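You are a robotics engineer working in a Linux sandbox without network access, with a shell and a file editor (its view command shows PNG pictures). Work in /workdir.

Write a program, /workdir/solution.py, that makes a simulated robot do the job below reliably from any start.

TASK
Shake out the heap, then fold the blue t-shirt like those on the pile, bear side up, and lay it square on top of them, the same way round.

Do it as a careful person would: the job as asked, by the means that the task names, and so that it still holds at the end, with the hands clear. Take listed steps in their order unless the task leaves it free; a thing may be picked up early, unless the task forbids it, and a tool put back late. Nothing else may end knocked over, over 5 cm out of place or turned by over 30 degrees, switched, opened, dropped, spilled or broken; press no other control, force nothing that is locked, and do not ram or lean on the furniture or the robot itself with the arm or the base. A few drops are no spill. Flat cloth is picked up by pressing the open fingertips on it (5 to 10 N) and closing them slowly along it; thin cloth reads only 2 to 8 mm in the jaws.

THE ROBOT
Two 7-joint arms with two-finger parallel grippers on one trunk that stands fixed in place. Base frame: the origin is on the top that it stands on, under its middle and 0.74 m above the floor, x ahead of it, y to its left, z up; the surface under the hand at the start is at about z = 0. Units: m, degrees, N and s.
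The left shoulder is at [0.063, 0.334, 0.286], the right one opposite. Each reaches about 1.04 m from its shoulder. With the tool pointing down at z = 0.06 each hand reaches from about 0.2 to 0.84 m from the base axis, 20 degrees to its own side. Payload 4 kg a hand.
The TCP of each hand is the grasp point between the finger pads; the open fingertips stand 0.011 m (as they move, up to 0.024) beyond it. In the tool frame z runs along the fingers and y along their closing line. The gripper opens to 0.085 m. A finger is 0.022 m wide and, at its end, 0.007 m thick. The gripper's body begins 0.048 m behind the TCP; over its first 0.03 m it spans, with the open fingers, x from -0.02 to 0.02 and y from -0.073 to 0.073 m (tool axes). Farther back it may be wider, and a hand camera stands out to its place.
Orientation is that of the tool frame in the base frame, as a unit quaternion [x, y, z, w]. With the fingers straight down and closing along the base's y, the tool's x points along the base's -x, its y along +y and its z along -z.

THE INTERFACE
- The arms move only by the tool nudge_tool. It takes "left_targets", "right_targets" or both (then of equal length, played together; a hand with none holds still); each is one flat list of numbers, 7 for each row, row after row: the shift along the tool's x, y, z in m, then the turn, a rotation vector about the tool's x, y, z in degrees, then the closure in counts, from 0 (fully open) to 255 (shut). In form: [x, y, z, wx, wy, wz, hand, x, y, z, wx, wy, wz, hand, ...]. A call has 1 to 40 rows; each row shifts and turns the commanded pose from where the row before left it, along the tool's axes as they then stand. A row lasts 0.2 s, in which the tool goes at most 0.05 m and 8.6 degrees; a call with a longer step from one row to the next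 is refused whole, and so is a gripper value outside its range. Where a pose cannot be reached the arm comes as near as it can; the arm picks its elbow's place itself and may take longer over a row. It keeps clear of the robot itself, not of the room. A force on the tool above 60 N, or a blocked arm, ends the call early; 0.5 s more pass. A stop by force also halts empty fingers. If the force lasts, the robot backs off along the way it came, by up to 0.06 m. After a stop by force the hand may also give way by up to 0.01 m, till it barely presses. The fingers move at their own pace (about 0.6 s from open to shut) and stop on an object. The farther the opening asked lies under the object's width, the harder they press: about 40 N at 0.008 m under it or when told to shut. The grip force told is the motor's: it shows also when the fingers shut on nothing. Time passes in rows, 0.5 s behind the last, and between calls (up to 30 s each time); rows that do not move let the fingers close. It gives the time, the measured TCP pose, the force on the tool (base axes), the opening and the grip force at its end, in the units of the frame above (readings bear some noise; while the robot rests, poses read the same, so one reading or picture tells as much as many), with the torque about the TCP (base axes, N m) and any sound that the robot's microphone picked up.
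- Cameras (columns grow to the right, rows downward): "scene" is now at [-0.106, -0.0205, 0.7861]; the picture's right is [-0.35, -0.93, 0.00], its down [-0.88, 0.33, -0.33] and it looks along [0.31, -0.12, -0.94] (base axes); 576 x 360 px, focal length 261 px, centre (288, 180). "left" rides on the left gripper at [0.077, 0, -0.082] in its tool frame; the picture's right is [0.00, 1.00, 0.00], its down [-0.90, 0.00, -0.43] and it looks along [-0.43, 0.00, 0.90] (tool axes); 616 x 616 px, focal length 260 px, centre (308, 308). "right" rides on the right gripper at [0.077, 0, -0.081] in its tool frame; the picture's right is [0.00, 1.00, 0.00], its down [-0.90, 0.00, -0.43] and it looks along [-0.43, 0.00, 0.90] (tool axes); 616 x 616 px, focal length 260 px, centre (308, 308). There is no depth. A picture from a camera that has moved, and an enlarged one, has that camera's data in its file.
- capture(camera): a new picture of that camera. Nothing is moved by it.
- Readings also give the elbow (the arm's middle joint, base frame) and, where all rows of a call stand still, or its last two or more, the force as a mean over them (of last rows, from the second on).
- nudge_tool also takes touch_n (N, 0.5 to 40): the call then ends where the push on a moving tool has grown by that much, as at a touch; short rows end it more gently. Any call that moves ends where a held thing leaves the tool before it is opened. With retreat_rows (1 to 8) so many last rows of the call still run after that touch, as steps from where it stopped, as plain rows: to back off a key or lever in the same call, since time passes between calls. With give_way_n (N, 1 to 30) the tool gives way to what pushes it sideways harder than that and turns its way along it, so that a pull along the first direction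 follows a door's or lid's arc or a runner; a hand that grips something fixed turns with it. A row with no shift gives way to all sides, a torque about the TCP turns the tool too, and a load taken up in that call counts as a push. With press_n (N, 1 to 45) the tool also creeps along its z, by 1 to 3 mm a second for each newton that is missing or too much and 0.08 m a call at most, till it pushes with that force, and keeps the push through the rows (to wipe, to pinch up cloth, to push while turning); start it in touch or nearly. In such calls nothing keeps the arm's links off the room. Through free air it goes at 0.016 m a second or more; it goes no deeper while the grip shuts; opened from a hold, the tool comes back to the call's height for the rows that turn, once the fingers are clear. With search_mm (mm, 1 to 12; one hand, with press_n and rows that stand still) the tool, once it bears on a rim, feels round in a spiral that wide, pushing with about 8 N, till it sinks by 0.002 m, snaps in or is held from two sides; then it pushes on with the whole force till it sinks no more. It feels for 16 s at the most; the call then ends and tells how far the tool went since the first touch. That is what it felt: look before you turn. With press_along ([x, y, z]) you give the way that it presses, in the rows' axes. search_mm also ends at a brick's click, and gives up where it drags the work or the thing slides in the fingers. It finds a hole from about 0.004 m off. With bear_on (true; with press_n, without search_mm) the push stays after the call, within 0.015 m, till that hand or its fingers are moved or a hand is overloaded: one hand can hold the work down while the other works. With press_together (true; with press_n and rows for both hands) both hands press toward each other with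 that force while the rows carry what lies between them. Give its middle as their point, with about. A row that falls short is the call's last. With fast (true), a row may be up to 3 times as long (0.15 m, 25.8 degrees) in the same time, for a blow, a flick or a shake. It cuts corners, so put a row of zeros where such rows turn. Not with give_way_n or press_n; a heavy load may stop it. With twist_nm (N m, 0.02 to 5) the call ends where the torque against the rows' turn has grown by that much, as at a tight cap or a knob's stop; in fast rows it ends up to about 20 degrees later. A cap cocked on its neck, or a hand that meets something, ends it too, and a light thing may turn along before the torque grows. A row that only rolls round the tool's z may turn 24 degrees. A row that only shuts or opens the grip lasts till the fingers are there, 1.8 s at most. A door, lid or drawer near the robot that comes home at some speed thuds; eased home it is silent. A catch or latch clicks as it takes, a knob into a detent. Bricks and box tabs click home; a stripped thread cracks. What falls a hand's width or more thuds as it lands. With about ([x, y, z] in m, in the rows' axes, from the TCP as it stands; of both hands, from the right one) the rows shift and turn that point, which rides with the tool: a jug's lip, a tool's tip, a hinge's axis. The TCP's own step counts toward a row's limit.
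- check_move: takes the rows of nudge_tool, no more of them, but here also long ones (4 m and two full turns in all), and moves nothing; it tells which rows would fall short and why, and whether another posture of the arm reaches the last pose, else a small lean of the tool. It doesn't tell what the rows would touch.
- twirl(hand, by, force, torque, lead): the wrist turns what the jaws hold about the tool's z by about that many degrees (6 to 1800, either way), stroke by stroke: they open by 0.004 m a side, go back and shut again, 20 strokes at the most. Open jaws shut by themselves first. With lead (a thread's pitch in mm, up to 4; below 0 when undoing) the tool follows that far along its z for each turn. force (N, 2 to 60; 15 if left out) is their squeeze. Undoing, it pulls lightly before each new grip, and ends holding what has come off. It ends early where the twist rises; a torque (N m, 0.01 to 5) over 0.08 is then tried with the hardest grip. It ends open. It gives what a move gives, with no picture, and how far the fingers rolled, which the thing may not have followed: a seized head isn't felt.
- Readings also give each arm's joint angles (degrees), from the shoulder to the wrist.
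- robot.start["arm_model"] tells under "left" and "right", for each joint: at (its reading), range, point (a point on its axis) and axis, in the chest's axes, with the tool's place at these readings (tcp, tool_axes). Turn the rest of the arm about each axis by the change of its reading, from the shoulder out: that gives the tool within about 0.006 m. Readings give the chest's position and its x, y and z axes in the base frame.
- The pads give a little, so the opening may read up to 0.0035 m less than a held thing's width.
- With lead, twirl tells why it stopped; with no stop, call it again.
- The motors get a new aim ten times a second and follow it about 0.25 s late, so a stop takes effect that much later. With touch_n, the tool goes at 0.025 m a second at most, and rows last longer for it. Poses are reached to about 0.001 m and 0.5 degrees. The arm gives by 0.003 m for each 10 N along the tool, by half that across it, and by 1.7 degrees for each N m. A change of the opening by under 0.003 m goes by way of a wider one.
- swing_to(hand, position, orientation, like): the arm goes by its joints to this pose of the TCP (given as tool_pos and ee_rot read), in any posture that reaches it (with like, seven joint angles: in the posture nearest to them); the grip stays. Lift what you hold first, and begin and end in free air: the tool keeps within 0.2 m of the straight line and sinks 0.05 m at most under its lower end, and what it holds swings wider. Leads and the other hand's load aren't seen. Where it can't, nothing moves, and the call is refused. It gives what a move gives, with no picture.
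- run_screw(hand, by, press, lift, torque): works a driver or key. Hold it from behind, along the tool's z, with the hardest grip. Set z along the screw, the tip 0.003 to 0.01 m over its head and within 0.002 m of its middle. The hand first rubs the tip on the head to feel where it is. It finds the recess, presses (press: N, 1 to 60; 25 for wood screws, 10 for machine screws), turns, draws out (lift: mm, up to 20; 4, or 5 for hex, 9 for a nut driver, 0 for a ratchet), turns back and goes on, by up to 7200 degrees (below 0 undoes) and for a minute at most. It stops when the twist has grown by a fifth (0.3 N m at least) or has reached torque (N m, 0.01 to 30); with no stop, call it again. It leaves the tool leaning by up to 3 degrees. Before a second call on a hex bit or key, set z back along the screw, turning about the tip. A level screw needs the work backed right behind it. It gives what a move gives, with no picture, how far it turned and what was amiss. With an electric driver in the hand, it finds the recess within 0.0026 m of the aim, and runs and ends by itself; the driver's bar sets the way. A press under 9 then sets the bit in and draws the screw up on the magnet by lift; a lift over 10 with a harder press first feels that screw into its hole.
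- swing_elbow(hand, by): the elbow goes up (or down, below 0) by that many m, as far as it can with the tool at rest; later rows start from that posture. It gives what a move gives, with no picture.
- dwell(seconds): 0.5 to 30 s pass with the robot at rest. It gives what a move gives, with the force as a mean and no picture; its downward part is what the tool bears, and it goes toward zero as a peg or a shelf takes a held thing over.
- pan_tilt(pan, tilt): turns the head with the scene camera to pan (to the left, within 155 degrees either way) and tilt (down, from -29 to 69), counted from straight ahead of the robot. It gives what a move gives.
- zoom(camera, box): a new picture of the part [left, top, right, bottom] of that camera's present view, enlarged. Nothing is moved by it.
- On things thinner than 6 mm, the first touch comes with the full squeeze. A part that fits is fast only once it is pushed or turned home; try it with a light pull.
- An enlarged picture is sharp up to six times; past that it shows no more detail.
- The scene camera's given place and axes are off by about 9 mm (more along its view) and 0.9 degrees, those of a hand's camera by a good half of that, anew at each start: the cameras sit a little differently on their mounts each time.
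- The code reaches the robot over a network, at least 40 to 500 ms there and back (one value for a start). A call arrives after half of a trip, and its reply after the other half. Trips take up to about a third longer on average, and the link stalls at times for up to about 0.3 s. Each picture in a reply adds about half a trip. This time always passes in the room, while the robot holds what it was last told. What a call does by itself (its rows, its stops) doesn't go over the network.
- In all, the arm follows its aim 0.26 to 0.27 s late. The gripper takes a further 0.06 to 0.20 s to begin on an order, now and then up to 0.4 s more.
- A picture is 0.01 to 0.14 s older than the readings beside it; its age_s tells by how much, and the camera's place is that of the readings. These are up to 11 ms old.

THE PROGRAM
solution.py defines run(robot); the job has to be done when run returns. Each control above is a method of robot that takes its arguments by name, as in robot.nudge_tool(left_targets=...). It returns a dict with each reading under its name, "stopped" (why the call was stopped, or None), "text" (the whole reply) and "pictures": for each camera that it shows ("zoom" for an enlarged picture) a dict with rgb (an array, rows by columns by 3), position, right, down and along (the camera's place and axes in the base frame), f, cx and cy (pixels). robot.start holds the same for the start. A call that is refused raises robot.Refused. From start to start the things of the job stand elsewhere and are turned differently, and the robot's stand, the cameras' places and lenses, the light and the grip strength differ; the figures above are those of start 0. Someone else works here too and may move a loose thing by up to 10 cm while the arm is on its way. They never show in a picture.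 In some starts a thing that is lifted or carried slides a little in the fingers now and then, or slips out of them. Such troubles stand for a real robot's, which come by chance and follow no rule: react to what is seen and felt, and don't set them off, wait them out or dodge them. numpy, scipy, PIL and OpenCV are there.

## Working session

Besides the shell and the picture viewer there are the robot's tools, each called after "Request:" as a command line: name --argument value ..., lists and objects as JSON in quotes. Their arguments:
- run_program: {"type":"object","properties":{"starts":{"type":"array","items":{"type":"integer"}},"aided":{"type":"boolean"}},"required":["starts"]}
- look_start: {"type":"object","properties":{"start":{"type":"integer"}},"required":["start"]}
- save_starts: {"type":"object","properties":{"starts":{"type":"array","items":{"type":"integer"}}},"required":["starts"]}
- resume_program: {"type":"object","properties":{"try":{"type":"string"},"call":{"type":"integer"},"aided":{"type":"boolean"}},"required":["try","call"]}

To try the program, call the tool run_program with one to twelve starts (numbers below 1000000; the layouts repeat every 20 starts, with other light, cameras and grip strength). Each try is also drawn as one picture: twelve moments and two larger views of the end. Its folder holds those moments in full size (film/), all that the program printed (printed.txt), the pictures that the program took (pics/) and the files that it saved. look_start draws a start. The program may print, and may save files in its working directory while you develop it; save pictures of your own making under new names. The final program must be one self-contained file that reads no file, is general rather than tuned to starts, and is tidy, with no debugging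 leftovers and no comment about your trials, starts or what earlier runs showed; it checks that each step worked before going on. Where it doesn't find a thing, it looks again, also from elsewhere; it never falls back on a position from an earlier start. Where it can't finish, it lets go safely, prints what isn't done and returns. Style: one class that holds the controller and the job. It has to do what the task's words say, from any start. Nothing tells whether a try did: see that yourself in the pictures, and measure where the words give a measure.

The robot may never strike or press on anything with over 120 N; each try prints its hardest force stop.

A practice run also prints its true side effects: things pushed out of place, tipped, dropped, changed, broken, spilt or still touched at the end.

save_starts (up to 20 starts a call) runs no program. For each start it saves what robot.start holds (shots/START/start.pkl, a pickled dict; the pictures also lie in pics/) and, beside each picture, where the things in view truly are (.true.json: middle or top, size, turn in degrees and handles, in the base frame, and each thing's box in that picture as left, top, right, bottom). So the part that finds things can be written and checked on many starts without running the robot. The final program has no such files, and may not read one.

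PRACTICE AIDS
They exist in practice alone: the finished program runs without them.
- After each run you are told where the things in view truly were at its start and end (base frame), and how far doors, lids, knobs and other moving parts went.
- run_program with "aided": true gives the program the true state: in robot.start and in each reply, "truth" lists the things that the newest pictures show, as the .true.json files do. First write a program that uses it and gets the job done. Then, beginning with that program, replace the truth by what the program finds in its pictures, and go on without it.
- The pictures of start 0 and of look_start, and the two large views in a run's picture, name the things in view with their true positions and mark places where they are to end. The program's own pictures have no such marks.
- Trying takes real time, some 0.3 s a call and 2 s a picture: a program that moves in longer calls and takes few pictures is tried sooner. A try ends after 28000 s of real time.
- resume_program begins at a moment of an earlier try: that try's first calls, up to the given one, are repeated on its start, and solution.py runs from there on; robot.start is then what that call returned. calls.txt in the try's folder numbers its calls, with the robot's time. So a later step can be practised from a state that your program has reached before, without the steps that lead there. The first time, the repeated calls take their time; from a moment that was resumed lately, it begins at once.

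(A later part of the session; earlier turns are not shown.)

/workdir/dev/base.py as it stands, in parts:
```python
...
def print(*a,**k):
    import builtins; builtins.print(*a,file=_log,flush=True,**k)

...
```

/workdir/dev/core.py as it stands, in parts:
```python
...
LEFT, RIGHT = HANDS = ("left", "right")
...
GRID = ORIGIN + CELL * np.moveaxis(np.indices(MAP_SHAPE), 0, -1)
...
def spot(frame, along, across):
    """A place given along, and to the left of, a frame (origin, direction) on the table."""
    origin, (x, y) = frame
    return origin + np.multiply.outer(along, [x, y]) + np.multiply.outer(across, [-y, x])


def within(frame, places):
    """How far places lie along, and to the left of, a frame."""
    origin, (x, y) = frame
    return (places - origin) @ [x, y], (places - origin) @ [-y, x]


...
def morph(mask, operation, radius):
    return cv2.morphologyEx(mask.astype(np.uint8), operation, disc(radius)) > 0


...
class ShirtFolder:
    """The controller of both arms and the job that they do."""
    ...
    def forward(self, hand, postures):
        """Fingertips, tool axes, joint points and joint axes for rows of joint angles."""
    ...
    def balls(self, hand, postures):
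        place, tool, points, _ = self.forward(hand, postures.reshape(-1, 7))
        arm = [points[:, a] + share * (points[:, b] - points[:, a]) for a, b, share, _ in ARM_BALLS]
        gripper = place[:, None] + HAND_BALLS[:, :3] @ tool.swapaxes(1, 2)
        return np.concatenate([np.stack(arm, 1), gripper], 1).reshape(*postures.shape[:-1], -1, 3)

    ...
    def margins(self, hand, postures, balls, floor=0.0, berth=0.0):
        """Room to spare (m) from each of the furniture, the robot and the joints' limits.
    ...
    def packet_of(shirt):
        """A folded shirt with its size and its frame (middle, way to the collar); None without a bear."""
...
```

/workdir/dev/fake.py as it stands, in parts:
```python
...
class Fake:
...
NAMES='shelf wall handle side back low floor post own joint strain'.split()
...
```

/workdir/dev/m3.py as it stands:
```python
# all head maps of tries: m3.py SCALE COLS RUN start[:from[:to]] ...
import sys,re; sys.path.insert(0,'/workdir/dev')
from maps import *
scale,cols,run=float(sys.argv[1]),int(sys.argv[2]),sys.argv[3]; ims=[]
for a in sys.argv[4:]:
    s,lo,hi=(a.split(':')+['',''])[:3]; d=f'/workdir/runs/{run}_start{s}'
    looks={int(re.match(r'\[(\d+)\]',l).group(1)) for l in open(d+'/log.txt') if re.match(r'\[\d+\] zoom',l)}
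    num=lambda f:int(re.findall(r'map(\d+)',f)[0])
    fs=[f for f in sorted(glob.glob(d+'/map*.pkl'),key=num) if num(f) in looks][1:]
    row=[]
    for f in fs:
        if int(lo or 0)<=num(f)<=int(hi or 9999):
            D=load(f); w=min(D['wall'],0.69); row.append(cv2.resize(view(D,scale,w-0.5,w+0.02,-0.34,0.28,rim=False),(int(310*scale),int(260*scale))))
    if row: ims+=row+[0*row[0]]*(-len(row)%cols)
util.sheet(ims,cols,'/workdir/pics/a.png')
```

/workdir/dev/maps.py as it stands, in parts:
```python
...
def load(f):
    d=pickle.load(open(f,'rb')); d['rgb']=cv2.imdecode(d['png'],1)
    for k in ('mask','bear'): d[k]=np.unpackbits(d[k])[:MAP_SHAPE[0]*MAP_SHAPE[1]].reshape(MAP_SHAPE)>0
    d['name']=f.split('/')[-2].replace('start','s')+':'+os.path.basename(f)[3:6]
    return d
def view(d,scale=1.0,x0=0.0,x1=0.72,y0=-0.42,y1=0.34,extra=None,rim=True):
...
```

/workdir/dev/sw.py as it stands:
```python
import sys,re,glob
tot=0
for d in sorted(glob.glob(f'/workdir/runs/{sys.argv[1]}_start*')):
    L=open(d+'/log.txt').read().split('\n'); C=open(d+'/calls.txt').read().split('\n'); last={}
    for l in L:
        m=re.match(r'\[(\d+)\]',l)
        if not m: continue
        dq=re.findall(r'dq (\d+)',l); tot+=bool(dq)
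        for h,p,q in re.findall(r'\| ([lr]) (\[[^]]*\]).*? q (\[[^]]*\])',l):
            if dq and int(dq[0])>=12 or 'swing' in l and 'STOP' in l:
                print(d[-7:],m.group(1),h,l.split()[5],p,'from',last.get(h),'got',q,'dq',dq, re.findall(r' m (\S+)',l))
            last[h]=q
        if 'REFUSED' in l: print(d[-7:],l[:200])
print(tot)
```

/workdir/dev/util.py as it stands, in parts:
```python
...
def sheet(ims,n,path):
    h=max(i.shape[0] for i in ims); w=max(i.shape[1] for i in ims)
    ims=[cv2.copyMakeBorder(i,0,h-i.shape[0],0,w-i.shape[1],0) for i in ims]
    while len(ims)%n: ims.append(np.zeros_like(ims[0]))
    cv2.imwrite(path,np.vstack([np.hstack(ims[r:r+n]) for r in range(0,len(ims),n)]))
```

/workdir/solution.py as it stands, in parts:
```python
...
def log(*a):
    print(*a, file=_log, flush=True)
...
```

```bash
cd /workdir; cat > dev/m4.py <<'E'
# first fold sequence and the stack: m4.py SCALE RUN starts
import sys,re; sys.path.insert(0,'/workdir/dev')
from maps import *
scale,run=float(sys.argv[1]),sys.argv[2]; ims=[]; S=int(250*scale)
for d in ([f'/workdir/runs/{run}_start{s}' for s in sys.argv[3:]] or sorted(glob.glob(f'/workdir/runs/{run}_start*'))):
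    L=open(d+'/log.txt').read().split('\n'); n=0; seqs=[]
    for l in L:
        m=re.match(r'\[(\d+)\]',l)
        if m: n=int(m.group(1))
        if 'NOTE sleeves' in l: seqs.append([[],None])
        if m and ' zoom' in l and 'fold_up' in l: seqs[-1][0].append(n)
        if m and ' capture' in l and 'check_stack' in l: seqs[-1][1]=n+1
    for seq,last in seqs:
        row=[]
        for k in seq[:3]+seq[3:][-1:]:
            D=load(f'{d}/map{k:03d}.pkl'); w=min(D['wall'],0.69); y=GRID[D['mask']][:,1].mean(); row.append(cv2.resize(view(D,scale,w-0.48,w+0.02,y-0.25,y+0.25,rim=False),(S,S)))
        if not row: continue
        row+=[0*row[0]]*(4-len(row))
        if last:
            D=load(f'{d}/map{last:03d}.pkl'); x,y=D['pile'][0]
            def ex(im,px): cv2.polylines(im,[np.array([px(p) for p in spot(D['pile'],np.array([1,1,-1,-1])*.1145,np.array([1,-1,-1,1])*.0945)])],True,(0,255,255))
            row.append(cv2.resize(view(D,scale*1.39,x-0.18,x+0.18,y-0.18,y+0.18,rim=False,extra=ex),(S,S)))
        else: row.append(0*row[0])
        ims+=row
util.sheet(ims,5 if scale>0.8 else 10,'/workdir/pics/a.png')
E
python3 dev/m4.py 0.8 023
```

```text
(no output)
```

View /workdir/pics/a.png

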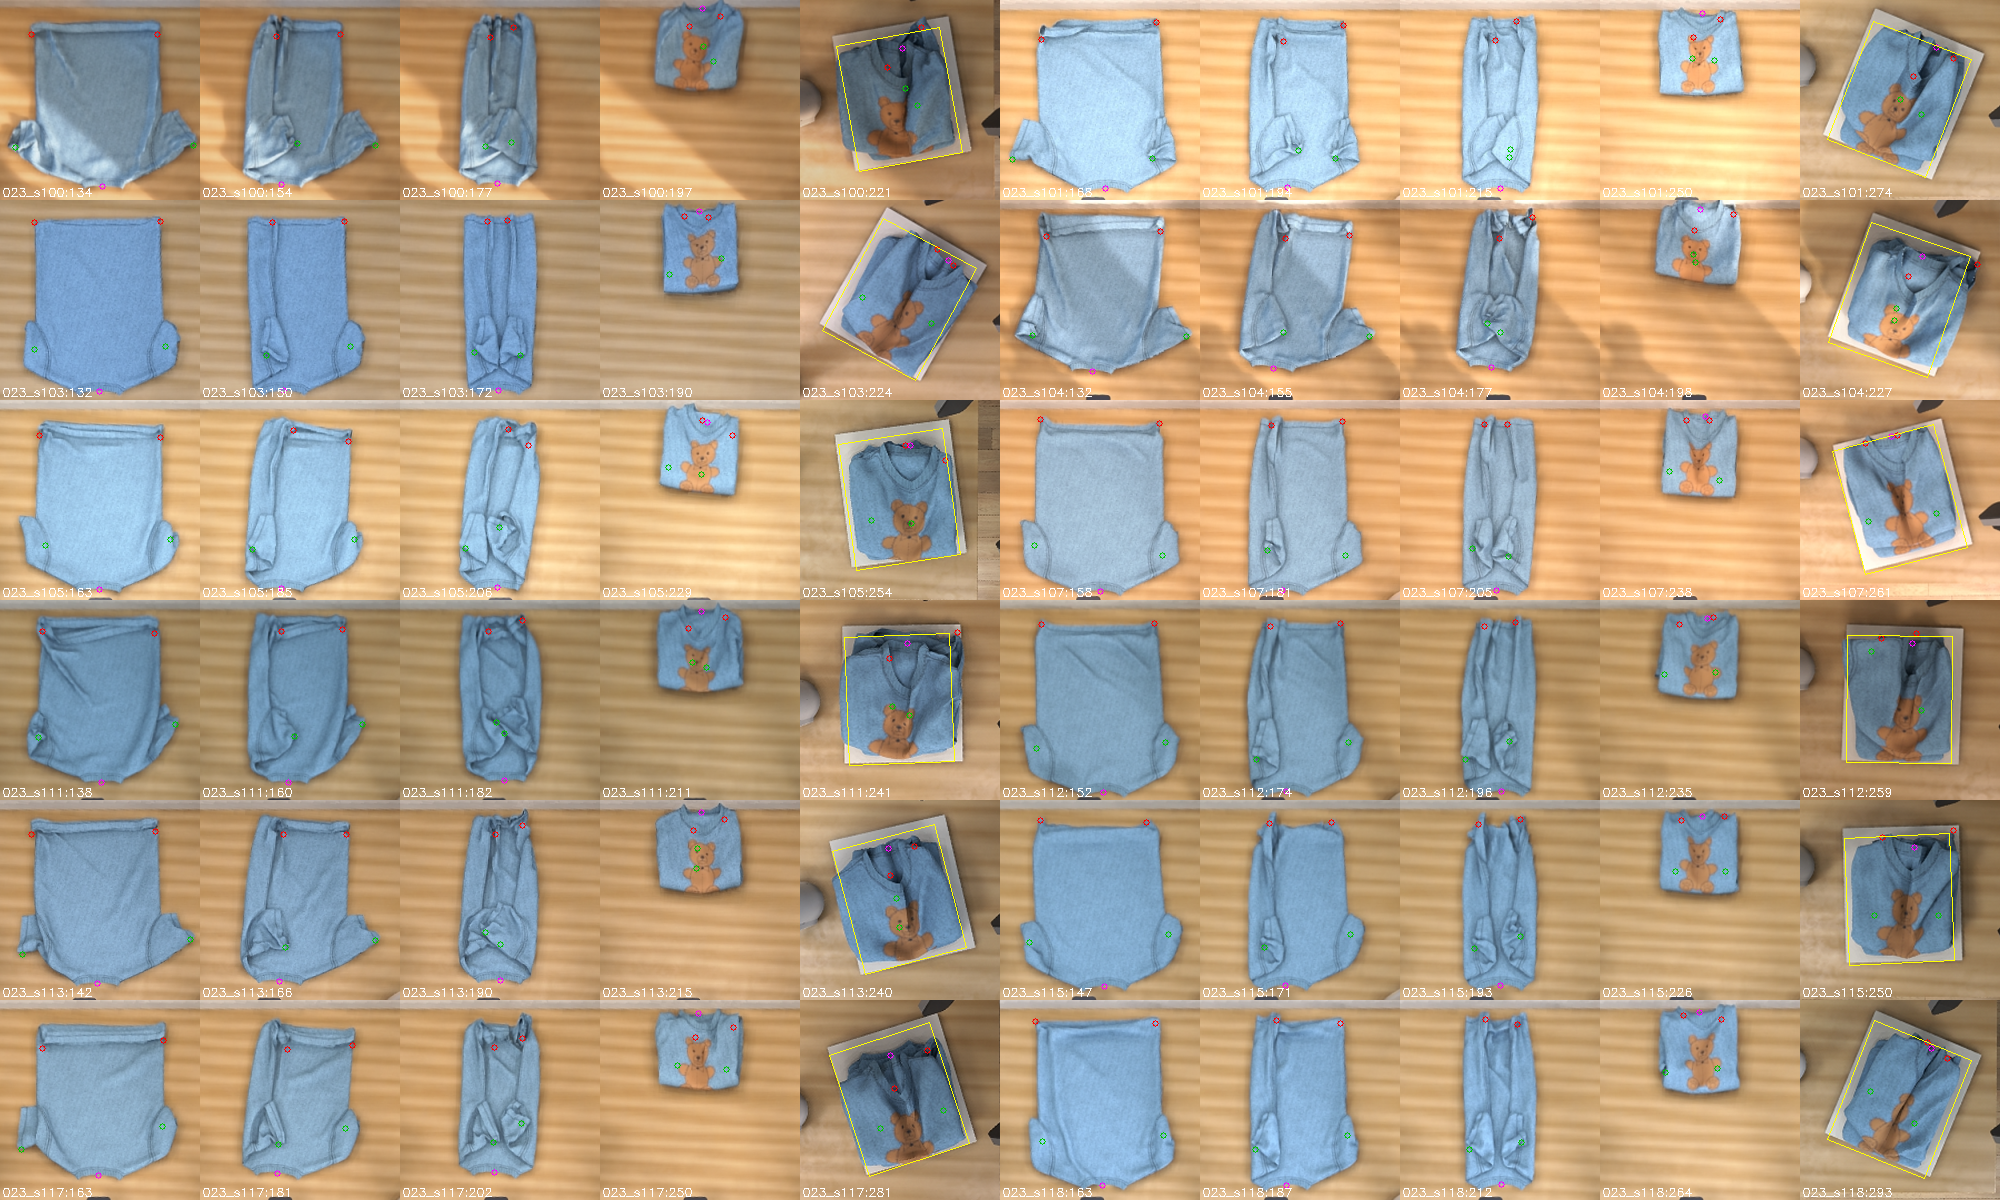

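```bash
cd /workdir; cat > dev/m5.py <<'E'
# stack views large: m5.py RUN
import sys,re; sys.path.insert(0,'/workdir/dev')
from maps import *
ims=[]
for d in [d for r in sys.argv[1:] for d in sorted(glob.glob(f'/workdir/runs/{r}_start*'))]:
    last=None
    for l in open(d+'/log.txt'):
        m=re.match(r'\[(\d+)\]',l)
        if m and ' capture' in l and 'check_stack' in l: last=int(m.group(1))+1
    if last:
        D=load(f'{d}/map{last:03d}.pkl'); x,y=D['pile'][0]
        def ex(im,px):
            cv2.polylines(im,[np.array([px(p) for p in spot(D['pile'],np.array([1,1,-1,-1])*.1145,np.array([1,-1,-1,1])*.0945)])],True,(0,255,255))
            if D['bear'].any():
                for p in GRID[D['bear']&~morph(D['bear'],cv2.MORPH_ERODE,1)]: cv2.circle(im,px(p),0,(0,255,0),-1)
        ims.append(view(D,2.8,x-0.17,x+0.17,y-0.17,y+0.17,rim=False,extra=ex)[:470,:470])
util.sheet(ims,4,'/workdir/pics/a.png')
E
python3 dev/m5.py 023; ls runs/023_start100/film
```

```text
00_0s.png
01_22s.png
02_41s.png
03_67s.png
04_88s.png
05_116s.png
06_167s.png
07_215s.png
08_277s.png
09_347s.png
10_431s.png
11_506s.png
```

View /workdir/pics/a.png

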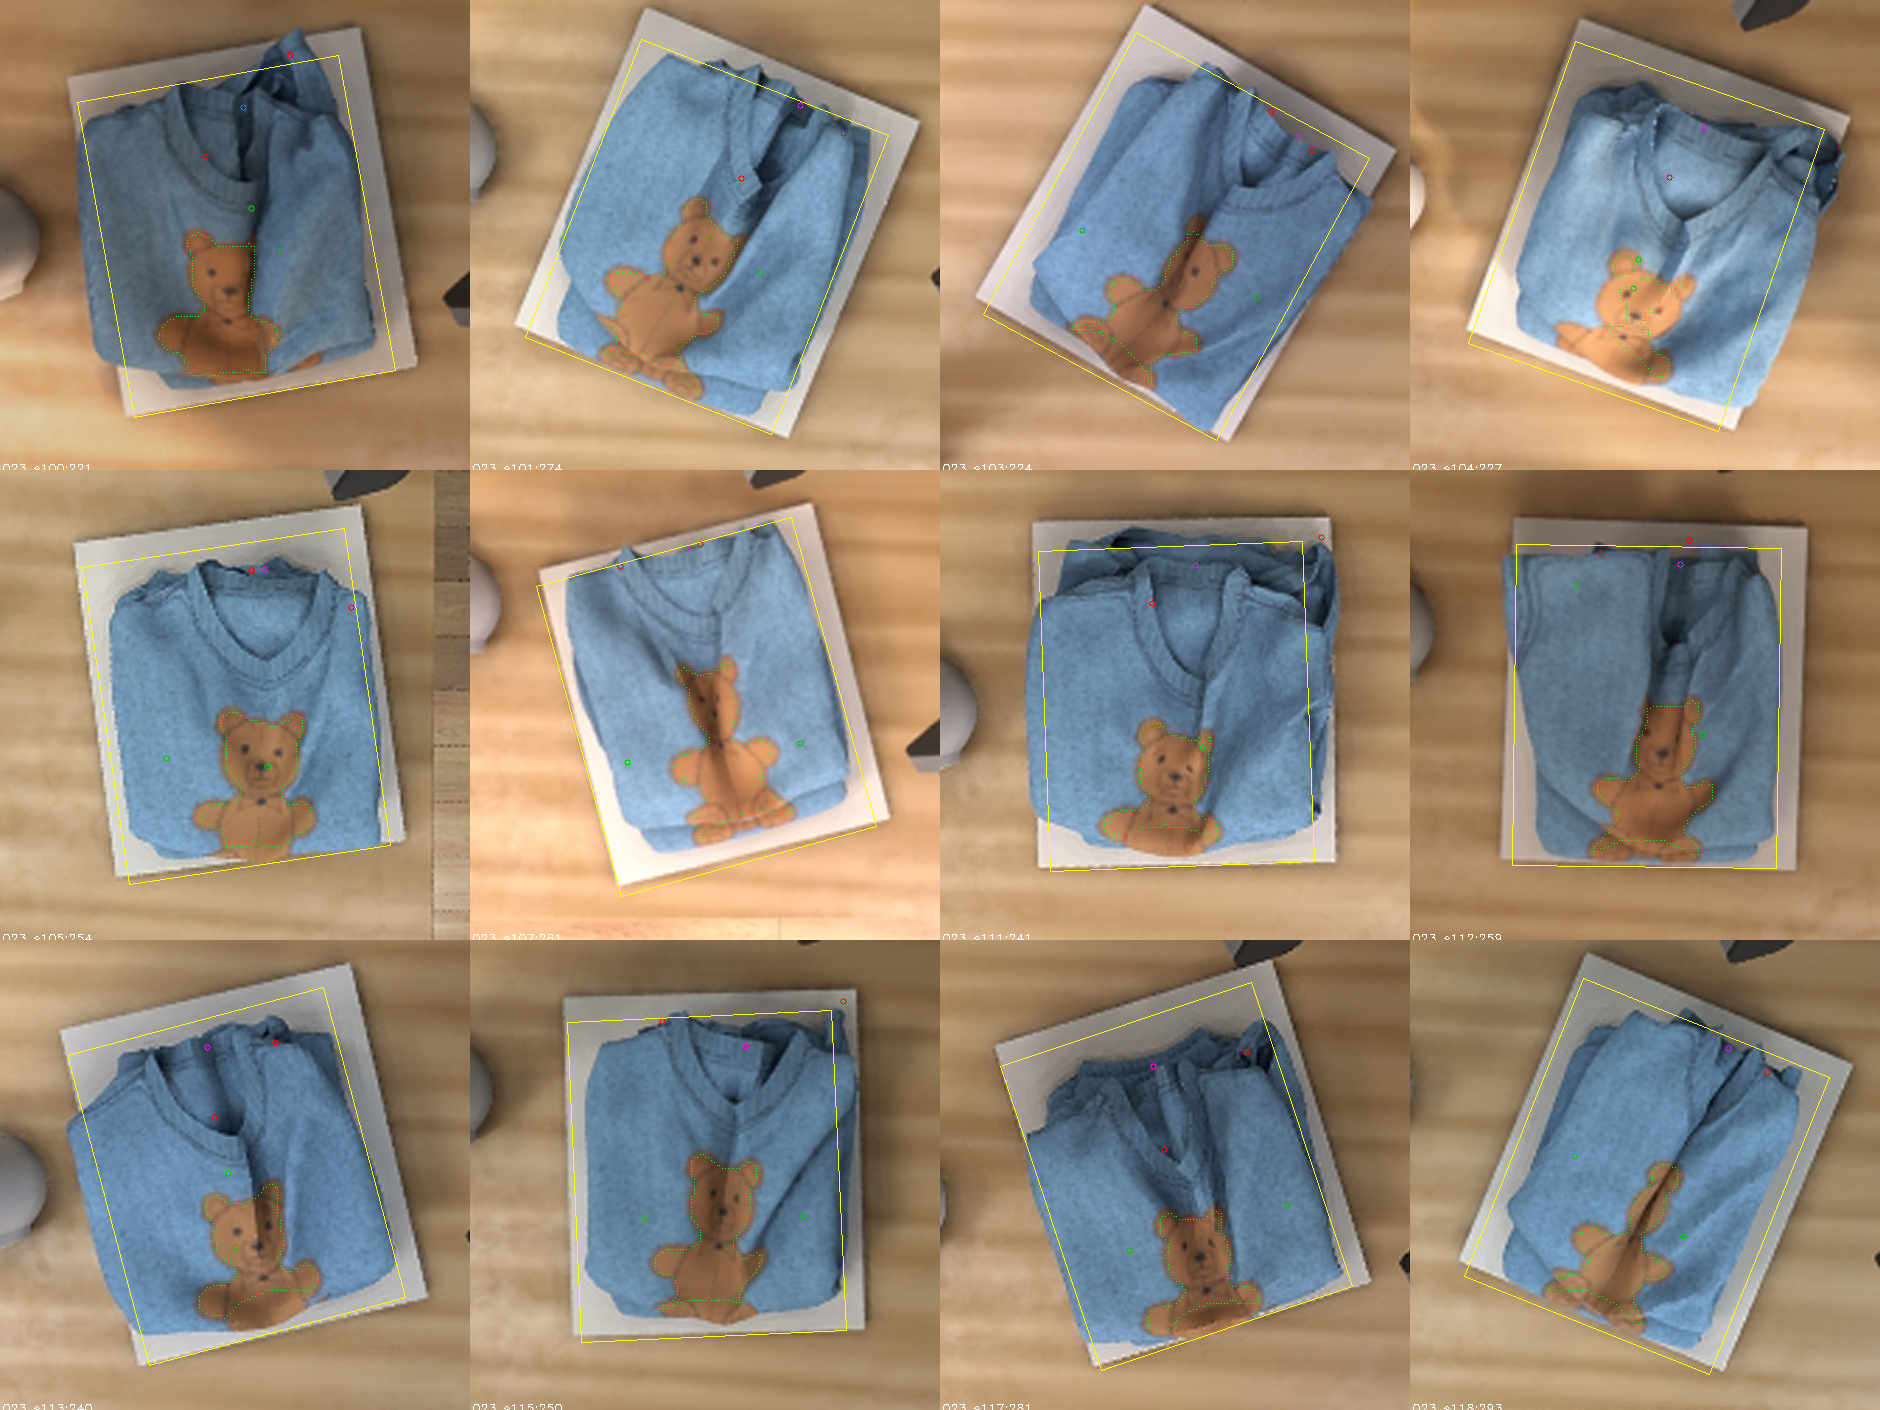

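View /workdir/runs/023_start113/film.png

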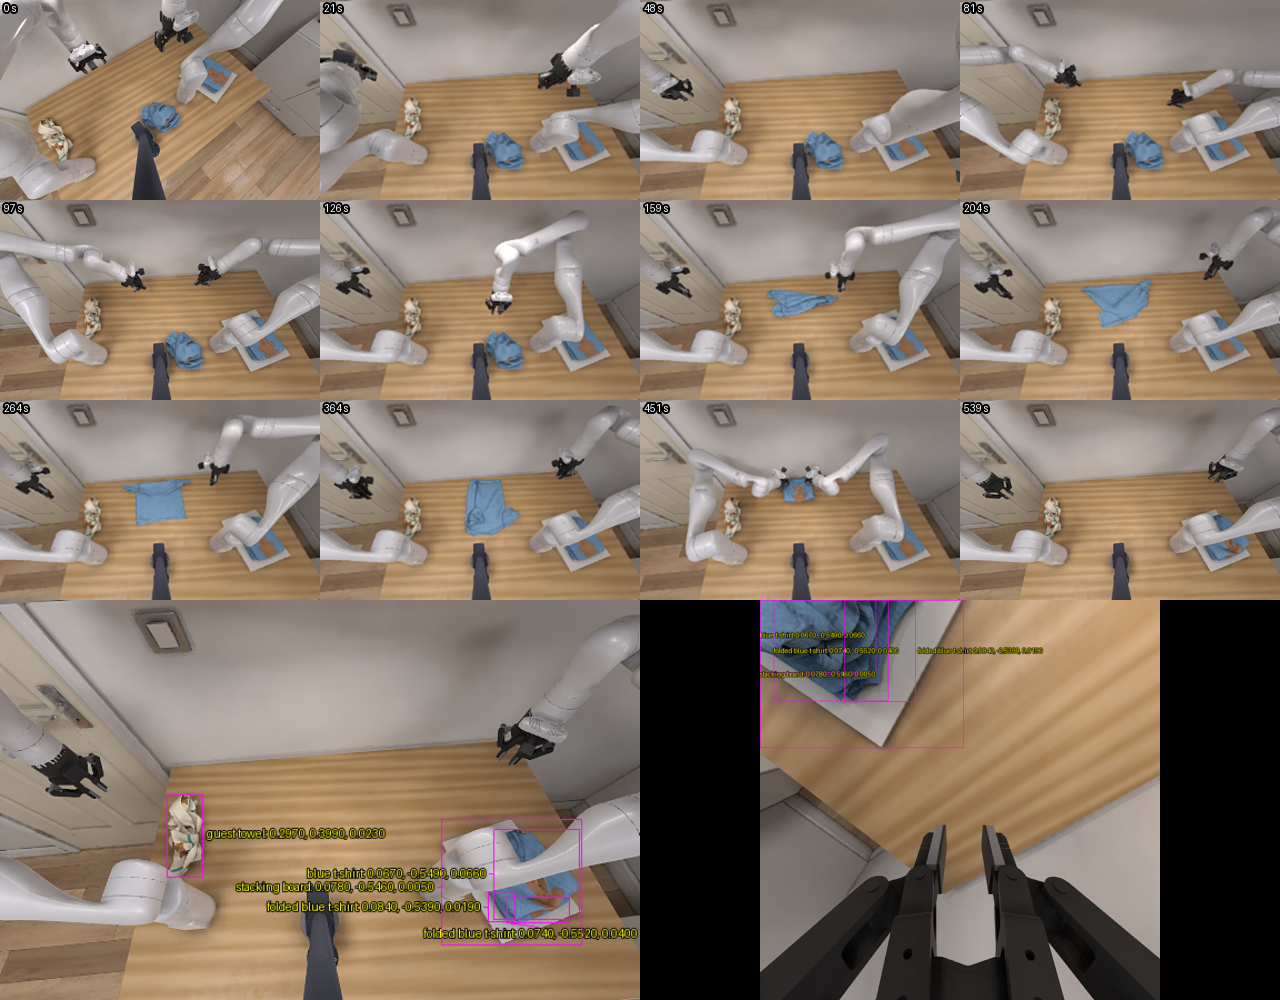

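```bash
cd /workdir; python3 dev/m3.py 0.85 6 023 100:90:134 104:90:131 111:90:137 113:95:141 117:90:162 101:110:167 105:110:162 103:60:131 107:70:157 118:75:162 2>&1 | tail -3; cat dev/e14.py dev/par.py dev/sl.py
```

```text
def report(b, tag):
    for t in b.state.get('truth', []):
        f = lambda p: tuple(round(float(v), 3) for v in within(b.pile, np.array(p[:2])))
        if t['name'] == 'blue t-shirt': print(tag, 'hem', f(t['own_corners'][0]), f(t['own_corners'][1]), 'neck', f(t['neck']), 'mid', f(t['centre']), 'top', t['top_z'], 'open', t['lies_open'], 'w', b.state['right_gripper_width'])
        if t['name'].startswith('folded') and t['centre'][2] > 0.03: print(tag, '   pile', f(t['centre']))
def shot(b, tag):
    b.close_up(at(b.goal[RIGHT][0], 0.02) + 0.26 * np.array([[1, .7, 0], [-.3, -.6, 0], [1, -.6, 0], [-.3, .7, 0]])); tag == 'pinched' and b.capture(RIGHT); report(b, tag)
def slide(b, fold, inset, heights):
    axle, end = 0.15, 0.15 - PILE_LENGTH / 2
    corner = spot(b.pile, 0.27, 0)
    stops = [spot(fold, axle, 0), spot(fold, axle - 0.1, 0), np.array([max(corner[0] + 0.07, 0.32), max(corner[1] + 0.1, b.pile[0][1] + 0.05)]), corner, spot(b.pile, end, 0)]
    track = interpolate.BSpline([0, 0, 0, 1, 2, 3, 3, 3], stops, 2); path = []
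    for share in np.r_[np.linspace(0, 2, 11)[1:], np.linspace(2, 3, 9)[1:]]:
        ahead = unit(track(share, 1)); place = track(share) + (axle - inset) * ahead
        left = np.linalg.norm(place - spot(b.pile, inset - PILE_LENGTH / 2, 0))
        path.append((at(place, np.interp(left, *heights)), bearing(-ahead) - bearing(fold[1]), left))
    return path
def main(b):
    global AJAR, TAB
    restore(b)
    packet = b.packet_of(b.look()); frame = packet["middle"], packet["frame"][1]
    along, across = within(frame, packet["outline"])
    fold = spot(frame, along[np.abs(across) < 0.015].min() + 0.002, 0), frame[1]
    t = b.truth(); print('before', [np.round(within(fold, np.array(p[:2])), 3) - [0.1145, 0] for p in t['own_corners'][:2] + [t['neck'], t['centre']]], t['top_z'], t['lies_open'])
    b.call('pan_tilt', pan=-30, tilt=55); b.head = b.capture('scene')
    path = slide(b, fold, INSET, HEIGHTS)
    if MODE == 'lateral':
        AJAR = GAP
        ways = [b.descent({RIGHT: spot(fold, INSET, 0)}, {RIGHT: bearing(fold[1]) + h}) + [b.station({RIGHT: p}, {RIGHT: bearing(fold[1]) + h + t}, True) for p, t, _ in path] for h in (180, 0)]
        w = b.pinch(ways)[1]
    else:
        TAB = INSET; AJAR = GAP; old = b.descent
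        def descent(*a):
            hi, lo = old(*a); hi[RIGHT] = lo[RIGHT][0] + 0.05 * UP - at(0.05 * SLANT * fold[1], 0), hi[RIGHT][1]; return [hi, lo]
        b.descent = descent
        w = b.take_edges({RIGHT: (fold[0], bearing(-fold[1]))}, [({RIGHT: p}, {RIGHT: t}) for p, t, _ in path], tilt=TILT)
    shot(b, 'pinched')
    left = np.array([p[2] for p in path]); done = 0
    for mark in (0.33, 0.2, -1):
        k = (left > mark).sum(); b.move(*w[done:k], pace=0.025); done = k; shot(b, f'left {left[k-1]:.2f}')
    if MODE == 'lateral':
        b.move({RIGHT: (at(b.goal[RIGHT][0], PILE_TOP + 0.008),)}, {RIGHT: (None, None, 60), 'rows': 6}, {'rows': 2}, {RIGHT: (b.goal[RIGHT][0] + 0.08 * UP,)})
    else: b.smooth_off({RIGHT: bearing(-b.pile[1])})
    b.look_down(b.pile[0], PILE_TOP + 0.015); report(b, 'end')
MODE='edge'; INSET=0.012; GAP=140; TILT=0; SLANT=1; HEIGHTS=[0,0.06,0.15,0.25,0.32],[0.072,0.078,0.108,0.108,0.025]
import sys,re,glob,cv2,numpy as np; sys.path.insert(0,'/workdir/dev'); import util
ims=[]
for r in sys.argv[1:]:
    d=glob.glob(f'/workdir/runs/{r}_start*')[0]
    Z=sorted(glob.glob(d+'/pics/*zoom.png'))[1:]
    R=sorted(glob.glob(d+'/pics/*right.png')); row=[R[-2]]+Z[-3:-1]+[R[-1]]
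    for f in row:
        im=cv2.imread(f)
        if 'right' in f: im=im[130:400,130:490] if f==R[-1] else im[260:530,130:490]
        k=400/max(im.shape[:2]); im=cv2.resize(im,None,fx=k,fy=k,interpolation=cv2.INTER_AREA); cv2.putText(im,r+' '+f.split('/')[-1][:3],(2,12),0,0.4,(0,255,255),1); ims.append(im)
util.sheet(ims,4,'/workdir/pics/a.png')
```

View /workdir/pics/a.png

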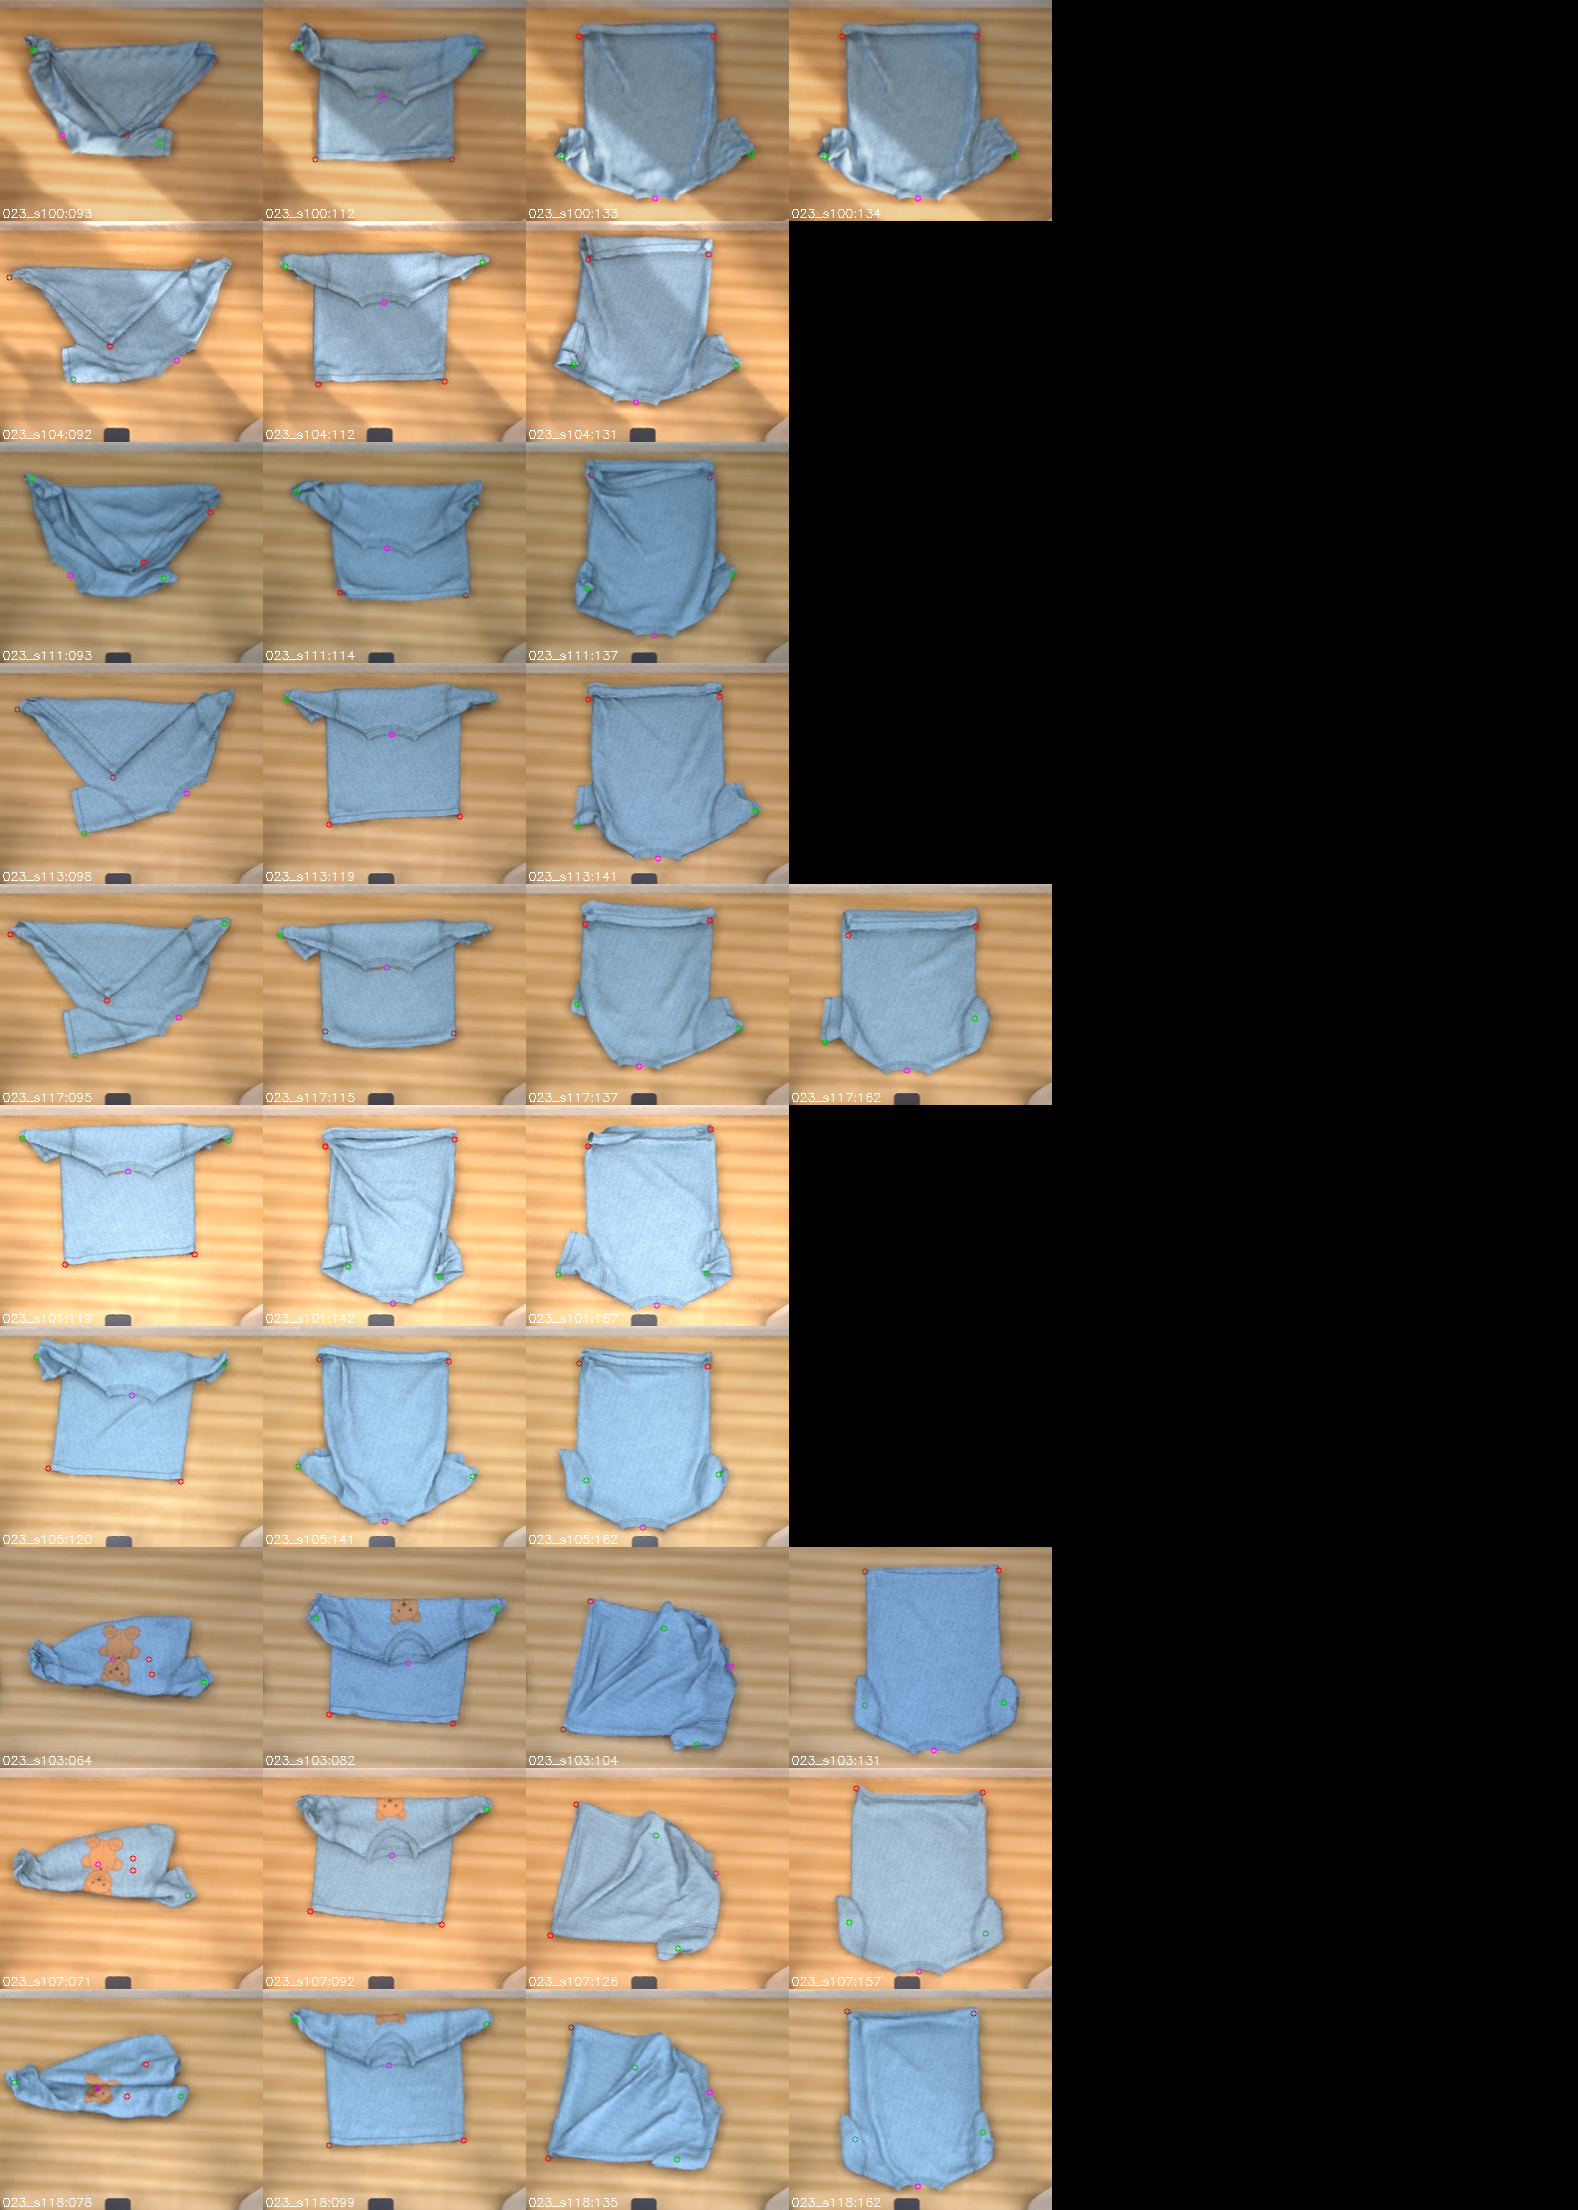

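```bash
cd /workdir; cat > dev/roll.py <<'E'
import sys,re; sys.path.insert(0,'/workdir/dev')
from maps import *
for d in [d for r in sys.argv[1:] for d in sorted(glob.glob(f'/workdir/runs/{r}_start*'))]:
    a=b=None; w=''
    for l in open(d+'/log.txt'):
        m=re.match(r'\[(\d+)\]',l)
        if m and ' zoom' in l and 'look<stack' in l and not b: a=int(m.group(1))
        if m and 'pinch<take_edges<stack' in l and not b: w=re.search(r' w (\S+)',l).group(1)
        if m and ' capture' in l and 'check_stack' in l and not b: b=int(m.group(1))+1
    if not b: continue
    A,B=load(f'{d}/map{a:03d}.pkl'),load(f'{d}/map{b:03d}.pkl')
    T=lambda D:[t for t in D['truth'] if t['name']=='blue t-shirt'][0]
    P=ShirtFolder.packet_of(dict(mask=A['mask'],bear=A['bear'])); out=[]
    for D,dirn in ((A,P['frame'][1]),(B,B['pile'][1])):
        t=T(D); fr=np.array(t['centre'][:2]),dirn; f=lambda p:'(%4d %4d)'%tuple(1000*v for v in within(fr,np.array(p[:2])))
        out.append(f"neck {f(t['neck'])} hem {f(t['own_corners'][0])}{f(t['own_corners'][1])} top {t['top_z']} open {t['lies_open']}")
        if D is A: out.append('fold %d'%(1000*within(fr,P['outline'])[0].min()))
    p=max((t for t in B['truth'] if t['name'].startswith('folded')),key=lambda t:t['centre'][2],default=None)
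    print(d[-3:],w,' | '.join(out),'centre (%d %d)'%tuple(1000*v for v in within((np.array(p['centre'][:2]) if p else B['pile'][0],B['pile'][1]),fr[0])))
E
python3 dev/roll.py 023; cat > /tmp/b2.py <<'E'
import sys; sys.path.insert(0,'/workdir/dev')
from fake import *
b=ShirtFolder(Fake(17)); b.wall=0.572
L=np.radians(np.linspace([50,-25,-9,108,1,63,138],[41,-61,0,108,-29,59,134],5))
p,t,P,_=b.forward(LEFT,L); print(p); print(P[:,3]); print(P[:,5]); print(dict(zip(NAMES,b.margins(LEFT,L,b.balls(LEFT,L)).round(3).tolist())))
E
python3 /tmp/b2.py; python3 dev/sw.py 023 | cut -c1-260; python3 dev/sw.py 020 | cut -c1-260; grep -h 'hardest' runs/023_start*/log.txt | sed 's/.*!! hardest/hardest/' | sort | uniq -c
```

```text
100 0.0065 neck ( 110   -4) hem (  63   25)(  93  -50) top 0.042 open 0.28 | fold -90 | neck (  87  -19) hem (  58   12)( 118  -60) top 0.1 open 0.27 centre (11 5)
101 0.0045 neck ( 108  -10) hem (  50   13)(  92  -54) top 0.042 open 0.29 | fold -92 | neck ( 109  -16) hem (  45    3)( 102  -52) top 0.102 open 0.26 centre (24 -5)
103 0.0039 neck ( 110   -3) hem (  99   33)(  96  -25) top 0.042 open 0.27 | fold -92 | neck ( 102  -25) hem ( 109    1)(  98  -37) top 0.096 open 0.25 centre (0 -17)
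104 0.0072 neck (  96    6) hem (  43   13)(  94  -78) top 0.043 open 0.26 | fold -83 | neck (  90   -1) hem (  48    9)( 110  -98) top 0.095 open 0.27 centre (0 -23)
105 0.004 neck (  87  -13) hem (  91   -1)(  61  -79) top 0.044 open 0.25 | fold -87 | neck ( 101  -24) hem ( 101  -15)(  65  -81) top 0.095 open 0.25 centre (-7 -10)
107 0.0047 neck ( 108  -14) hem (  98   33)(  98  -24) top 0.045 open 0.25 | fold -90 | neck ( 105  -14) hem ( 105   34)( 106  -24) top 0.094 open 0.26 centre (14 -3)
111 0.0051 neck ( 110   -8) hem (  69   22)(  96  -69) top 0.051 open 0.28 | fold -87 | neck ( 101  -15) hem (  75   16)( 118 -106) top 0.096 open 0.31 centre (0 -3)
112 0.0044 neck ( 108  -26) hem (  92   45)( 109  -40) top 0.052 open 0.28 | fold -93 | neck (  89  -19) hem (  96   36)( 106  -26) top 0.11 open 0.25 centre (25 -10)
113 0.0046 neck ( 108   -7) hem (  62   12)(  87  -65) top 0.046 open 0.28 | fold -85 | neck ( 106   -6) hem (  57    1)(  97  -53) top 0.103 open 0.26 centre (-5 4)
115 0.0055 neck ( 103  -10) hem (  93   41)( 103  -66) top 0.046 open 0.26 | fold -90 | neck (  91  -24) hem ( 111   33)( 119  -95) top 0.095 open 0.26 centre (3 -11)
117 0.0073 neck ( 101    1) hem (  41    9)(  66  -85) top 0.044 open 0.27 | fold -87 | neck (  93   -6) hem (  35    4)(  81  -73) top 0.102 open 0.25 centre (-5 -3)
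118 0.0044 neck ( 106   -6) hem ( 101   35)(  87  -59) top 0.051 open 0.27 | fold -95 | neck ( 101  -11) hem ( 109    0)(  96  -44) top 0.096 open 0.23 centre (21 -7)
[[0.224 0.056 0.427]
 [0.199 0.063 0.48 ]
 [0.169 0.076 0.534]
 [0.132 0.095 0.588]
 [0.087 0.122 0.639]]
[[-0.051  0.47   0.667]
 [-0.094  0.508  0.634]
 [-0.137  0.539  0.593]
 [-0.178  0.561  0.545]
 [-0.214  0.575  0.49 ]]
[[ 0.106  0.2    0.703]
 [ 0.076  0.258  0.719]
 [ 0.04   0.315  0.725]
 [-0.001  0.37   0.72 ]
 [-0.045  0.42   0.704]]
{'shelf': [0.054, 0.047, 0.07, 0.108, 0.153], 'wall': [0.314, 0.34, 0.373, 0.411, 0.421], 'handle': [0.401, 0.402, 0.402, 0.402, 0.402], 'side': [0.54, 0.502, 0.471, 0.449, 0.435], 'back': [0.449, 0.406, 0.363, 0.322, 0.286], 'low': [0.241, 0.233, 0.223, 0.211, 0.197], 'floor': [0.901, 0.998, 1.085, 1.157, 1.222], 'post': [0.143, 0.132, 0.129, 0.124, 0.135], 'own': [0.173, 0.18, 0.184, 0.184, 0.184], 'joint': [0.089, 0.089, 0.089, 0.089, 0.089]}
tart100 194 r park<look [0.1636, 0.0676, 0.2495] from [-7, 85, -109, 129, 102, 66, -48] got [-7, 88, -116, 130, 77, 50, -12] dq ['25'] ['0.032']
tart104 133 l approach<pinch [0.4059, 0.3619, 0.2878] from [-87, 61, -103, 108, 58, 92, 105] got [-89, 81, -126, 123, 54, 63, 113] dq ['17'] ['0.049']
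tart104 172 l park<look [0.4028, 0.3574, 0.2955] from [-57, 74, -104, 117, 42, 60, -92] got [-90, 86, -108, 111, 25, 63, -87] dq ['15'] ['0.058']
tart104 334 r park<look [0.3714, 0.0237, 0.4299] from [-5, 106, -103, 102, 117, 41, 102] got [-29, 89, -127, 132, 112, 39, 80] dq ['17'] ['0.028']
tart105 [8] REFUSED swing_to swing_to was refused: it found no way there; nothing moved
tart105 [9] REFUSED swing_to swing_to was refused: it found no way there; nothing moved
tart105 [10] REFUSED swing_to swing_to was refused: it found no way there; nothing moved
tart107 148 r park<look [0.505, -0.1881, 0.3742] from [-55, 57, -65, 128, 108, -1, 82] got [-50, 44, -37, 126, 90, -75, 68] dq ['37'] ['-0.025']
tart112 115 r park<look [0.119, -0.2418, 0.7734] from [95, -44, 22, 112, -9, 55, -152] got [16, -45, 34, 90, -65, 95, -88] dq ['46'] ['0.051']
tart112 [217] REFUSED swing_to swing_to was refused: it found no way there; nothing moved
tart113 10 l park<get_ready [0.1372, 0.1742, 0.5515] from [59, -26, -24, 121, 37, 58, 156] got [64, -46, -51, 126, 56, 78, 137] dq ['23'] ['0.041']
tart117 9 l park<get_ready [0.0903, 0.1285, 0.6005] from [50, -25, -9, 108, 1, 63, 138] got [131, -33, -24, 108, 59, 101, 46] dq ['90'] ['-0.044']
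tart117 236 l park<look [0.1041, 0.149, 0.8107] from [68, -18, 22, 128, -98, 53, -55] got [41, -36, 23, 130, -122, 89, -66] dq ['39'] ['0.031']
tart117 294 r approach<look_down [0.3858, -0.5217, 0.3855] from [-68, 52, -77, 75, 24, 103, 115] got [-103, 66, -71, 92, -30, 84, 170] dq ['24'] ['0.005']
tart118 123 r park<look [0.0815, -0.2883, 0.8968] from [74, -20, 11, 128, 38, -60, -70] got [-10, -35, 15, 128, -152, 108, 34] dq ['187'] ['0.017']
tart118 241 l park<look [-0.0713, 0.2526, 0.5092] from [74, -45, 53, 129, 141, -68, 58] got [161, -51, -45, 126, 45, 79, 89] dq ['179'] ['0.011']
tart118 246 l park<look [-0.1722, 0.7164, 1.1318] from [105, -54, -57, 88, -8, 30, 71] got [94, -38, -65, 50, -35, -36, 56] dq ['13'] ['0.102']
1909
start10 154 l approach<pinch [0.2535, 0.2568, 0.2996] from [-53, 89, -114, 104, 22, 96, -24] got [-55, 78, -98, 104, 8, 94, 7] dq ['28'] ['0.053']
start11 3 l duck<get_ready [0.5298, -0.0807, 0.2164] from None got [42, 53, 4, 39, -3, 93, 140] dq ['2'] ['-0.049']
start15 433 r park<look [0.0925, -0.2299, 0.7769] from [56, -34, -21, 110, 16, 79, -143] got [-10, -40, 33, 74, -68, 114, -74] dq ['81'] ['-0.001']
start15 445 r approach<pinch [0.1638, 0.1112, 0.2257] from [-36, 86, -112, 125, 89, 69, 39] got [-2, 92, -106, 141, 122, 47, 102] dq ['12'] ['0.003']
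start17 277 l approach<pinch [0.4121, 0.2513, 0.3039] from [-86, 63, -105, 108, 60, 94, 9] got [-87, 67, -100, 126, 13, 32, 84] dq ['56'] ['0.042']
start17 378 l park<look [0.4874, 0.04, 0.453] from [-37, 93, -88, 126, 126, 36, 78] got [-53, 44, -84, 123, 73, -28, 102] dq ['62'] ['-0.014']
3163
    303 hardest press of base, trunk or arm so far: 94 N
```

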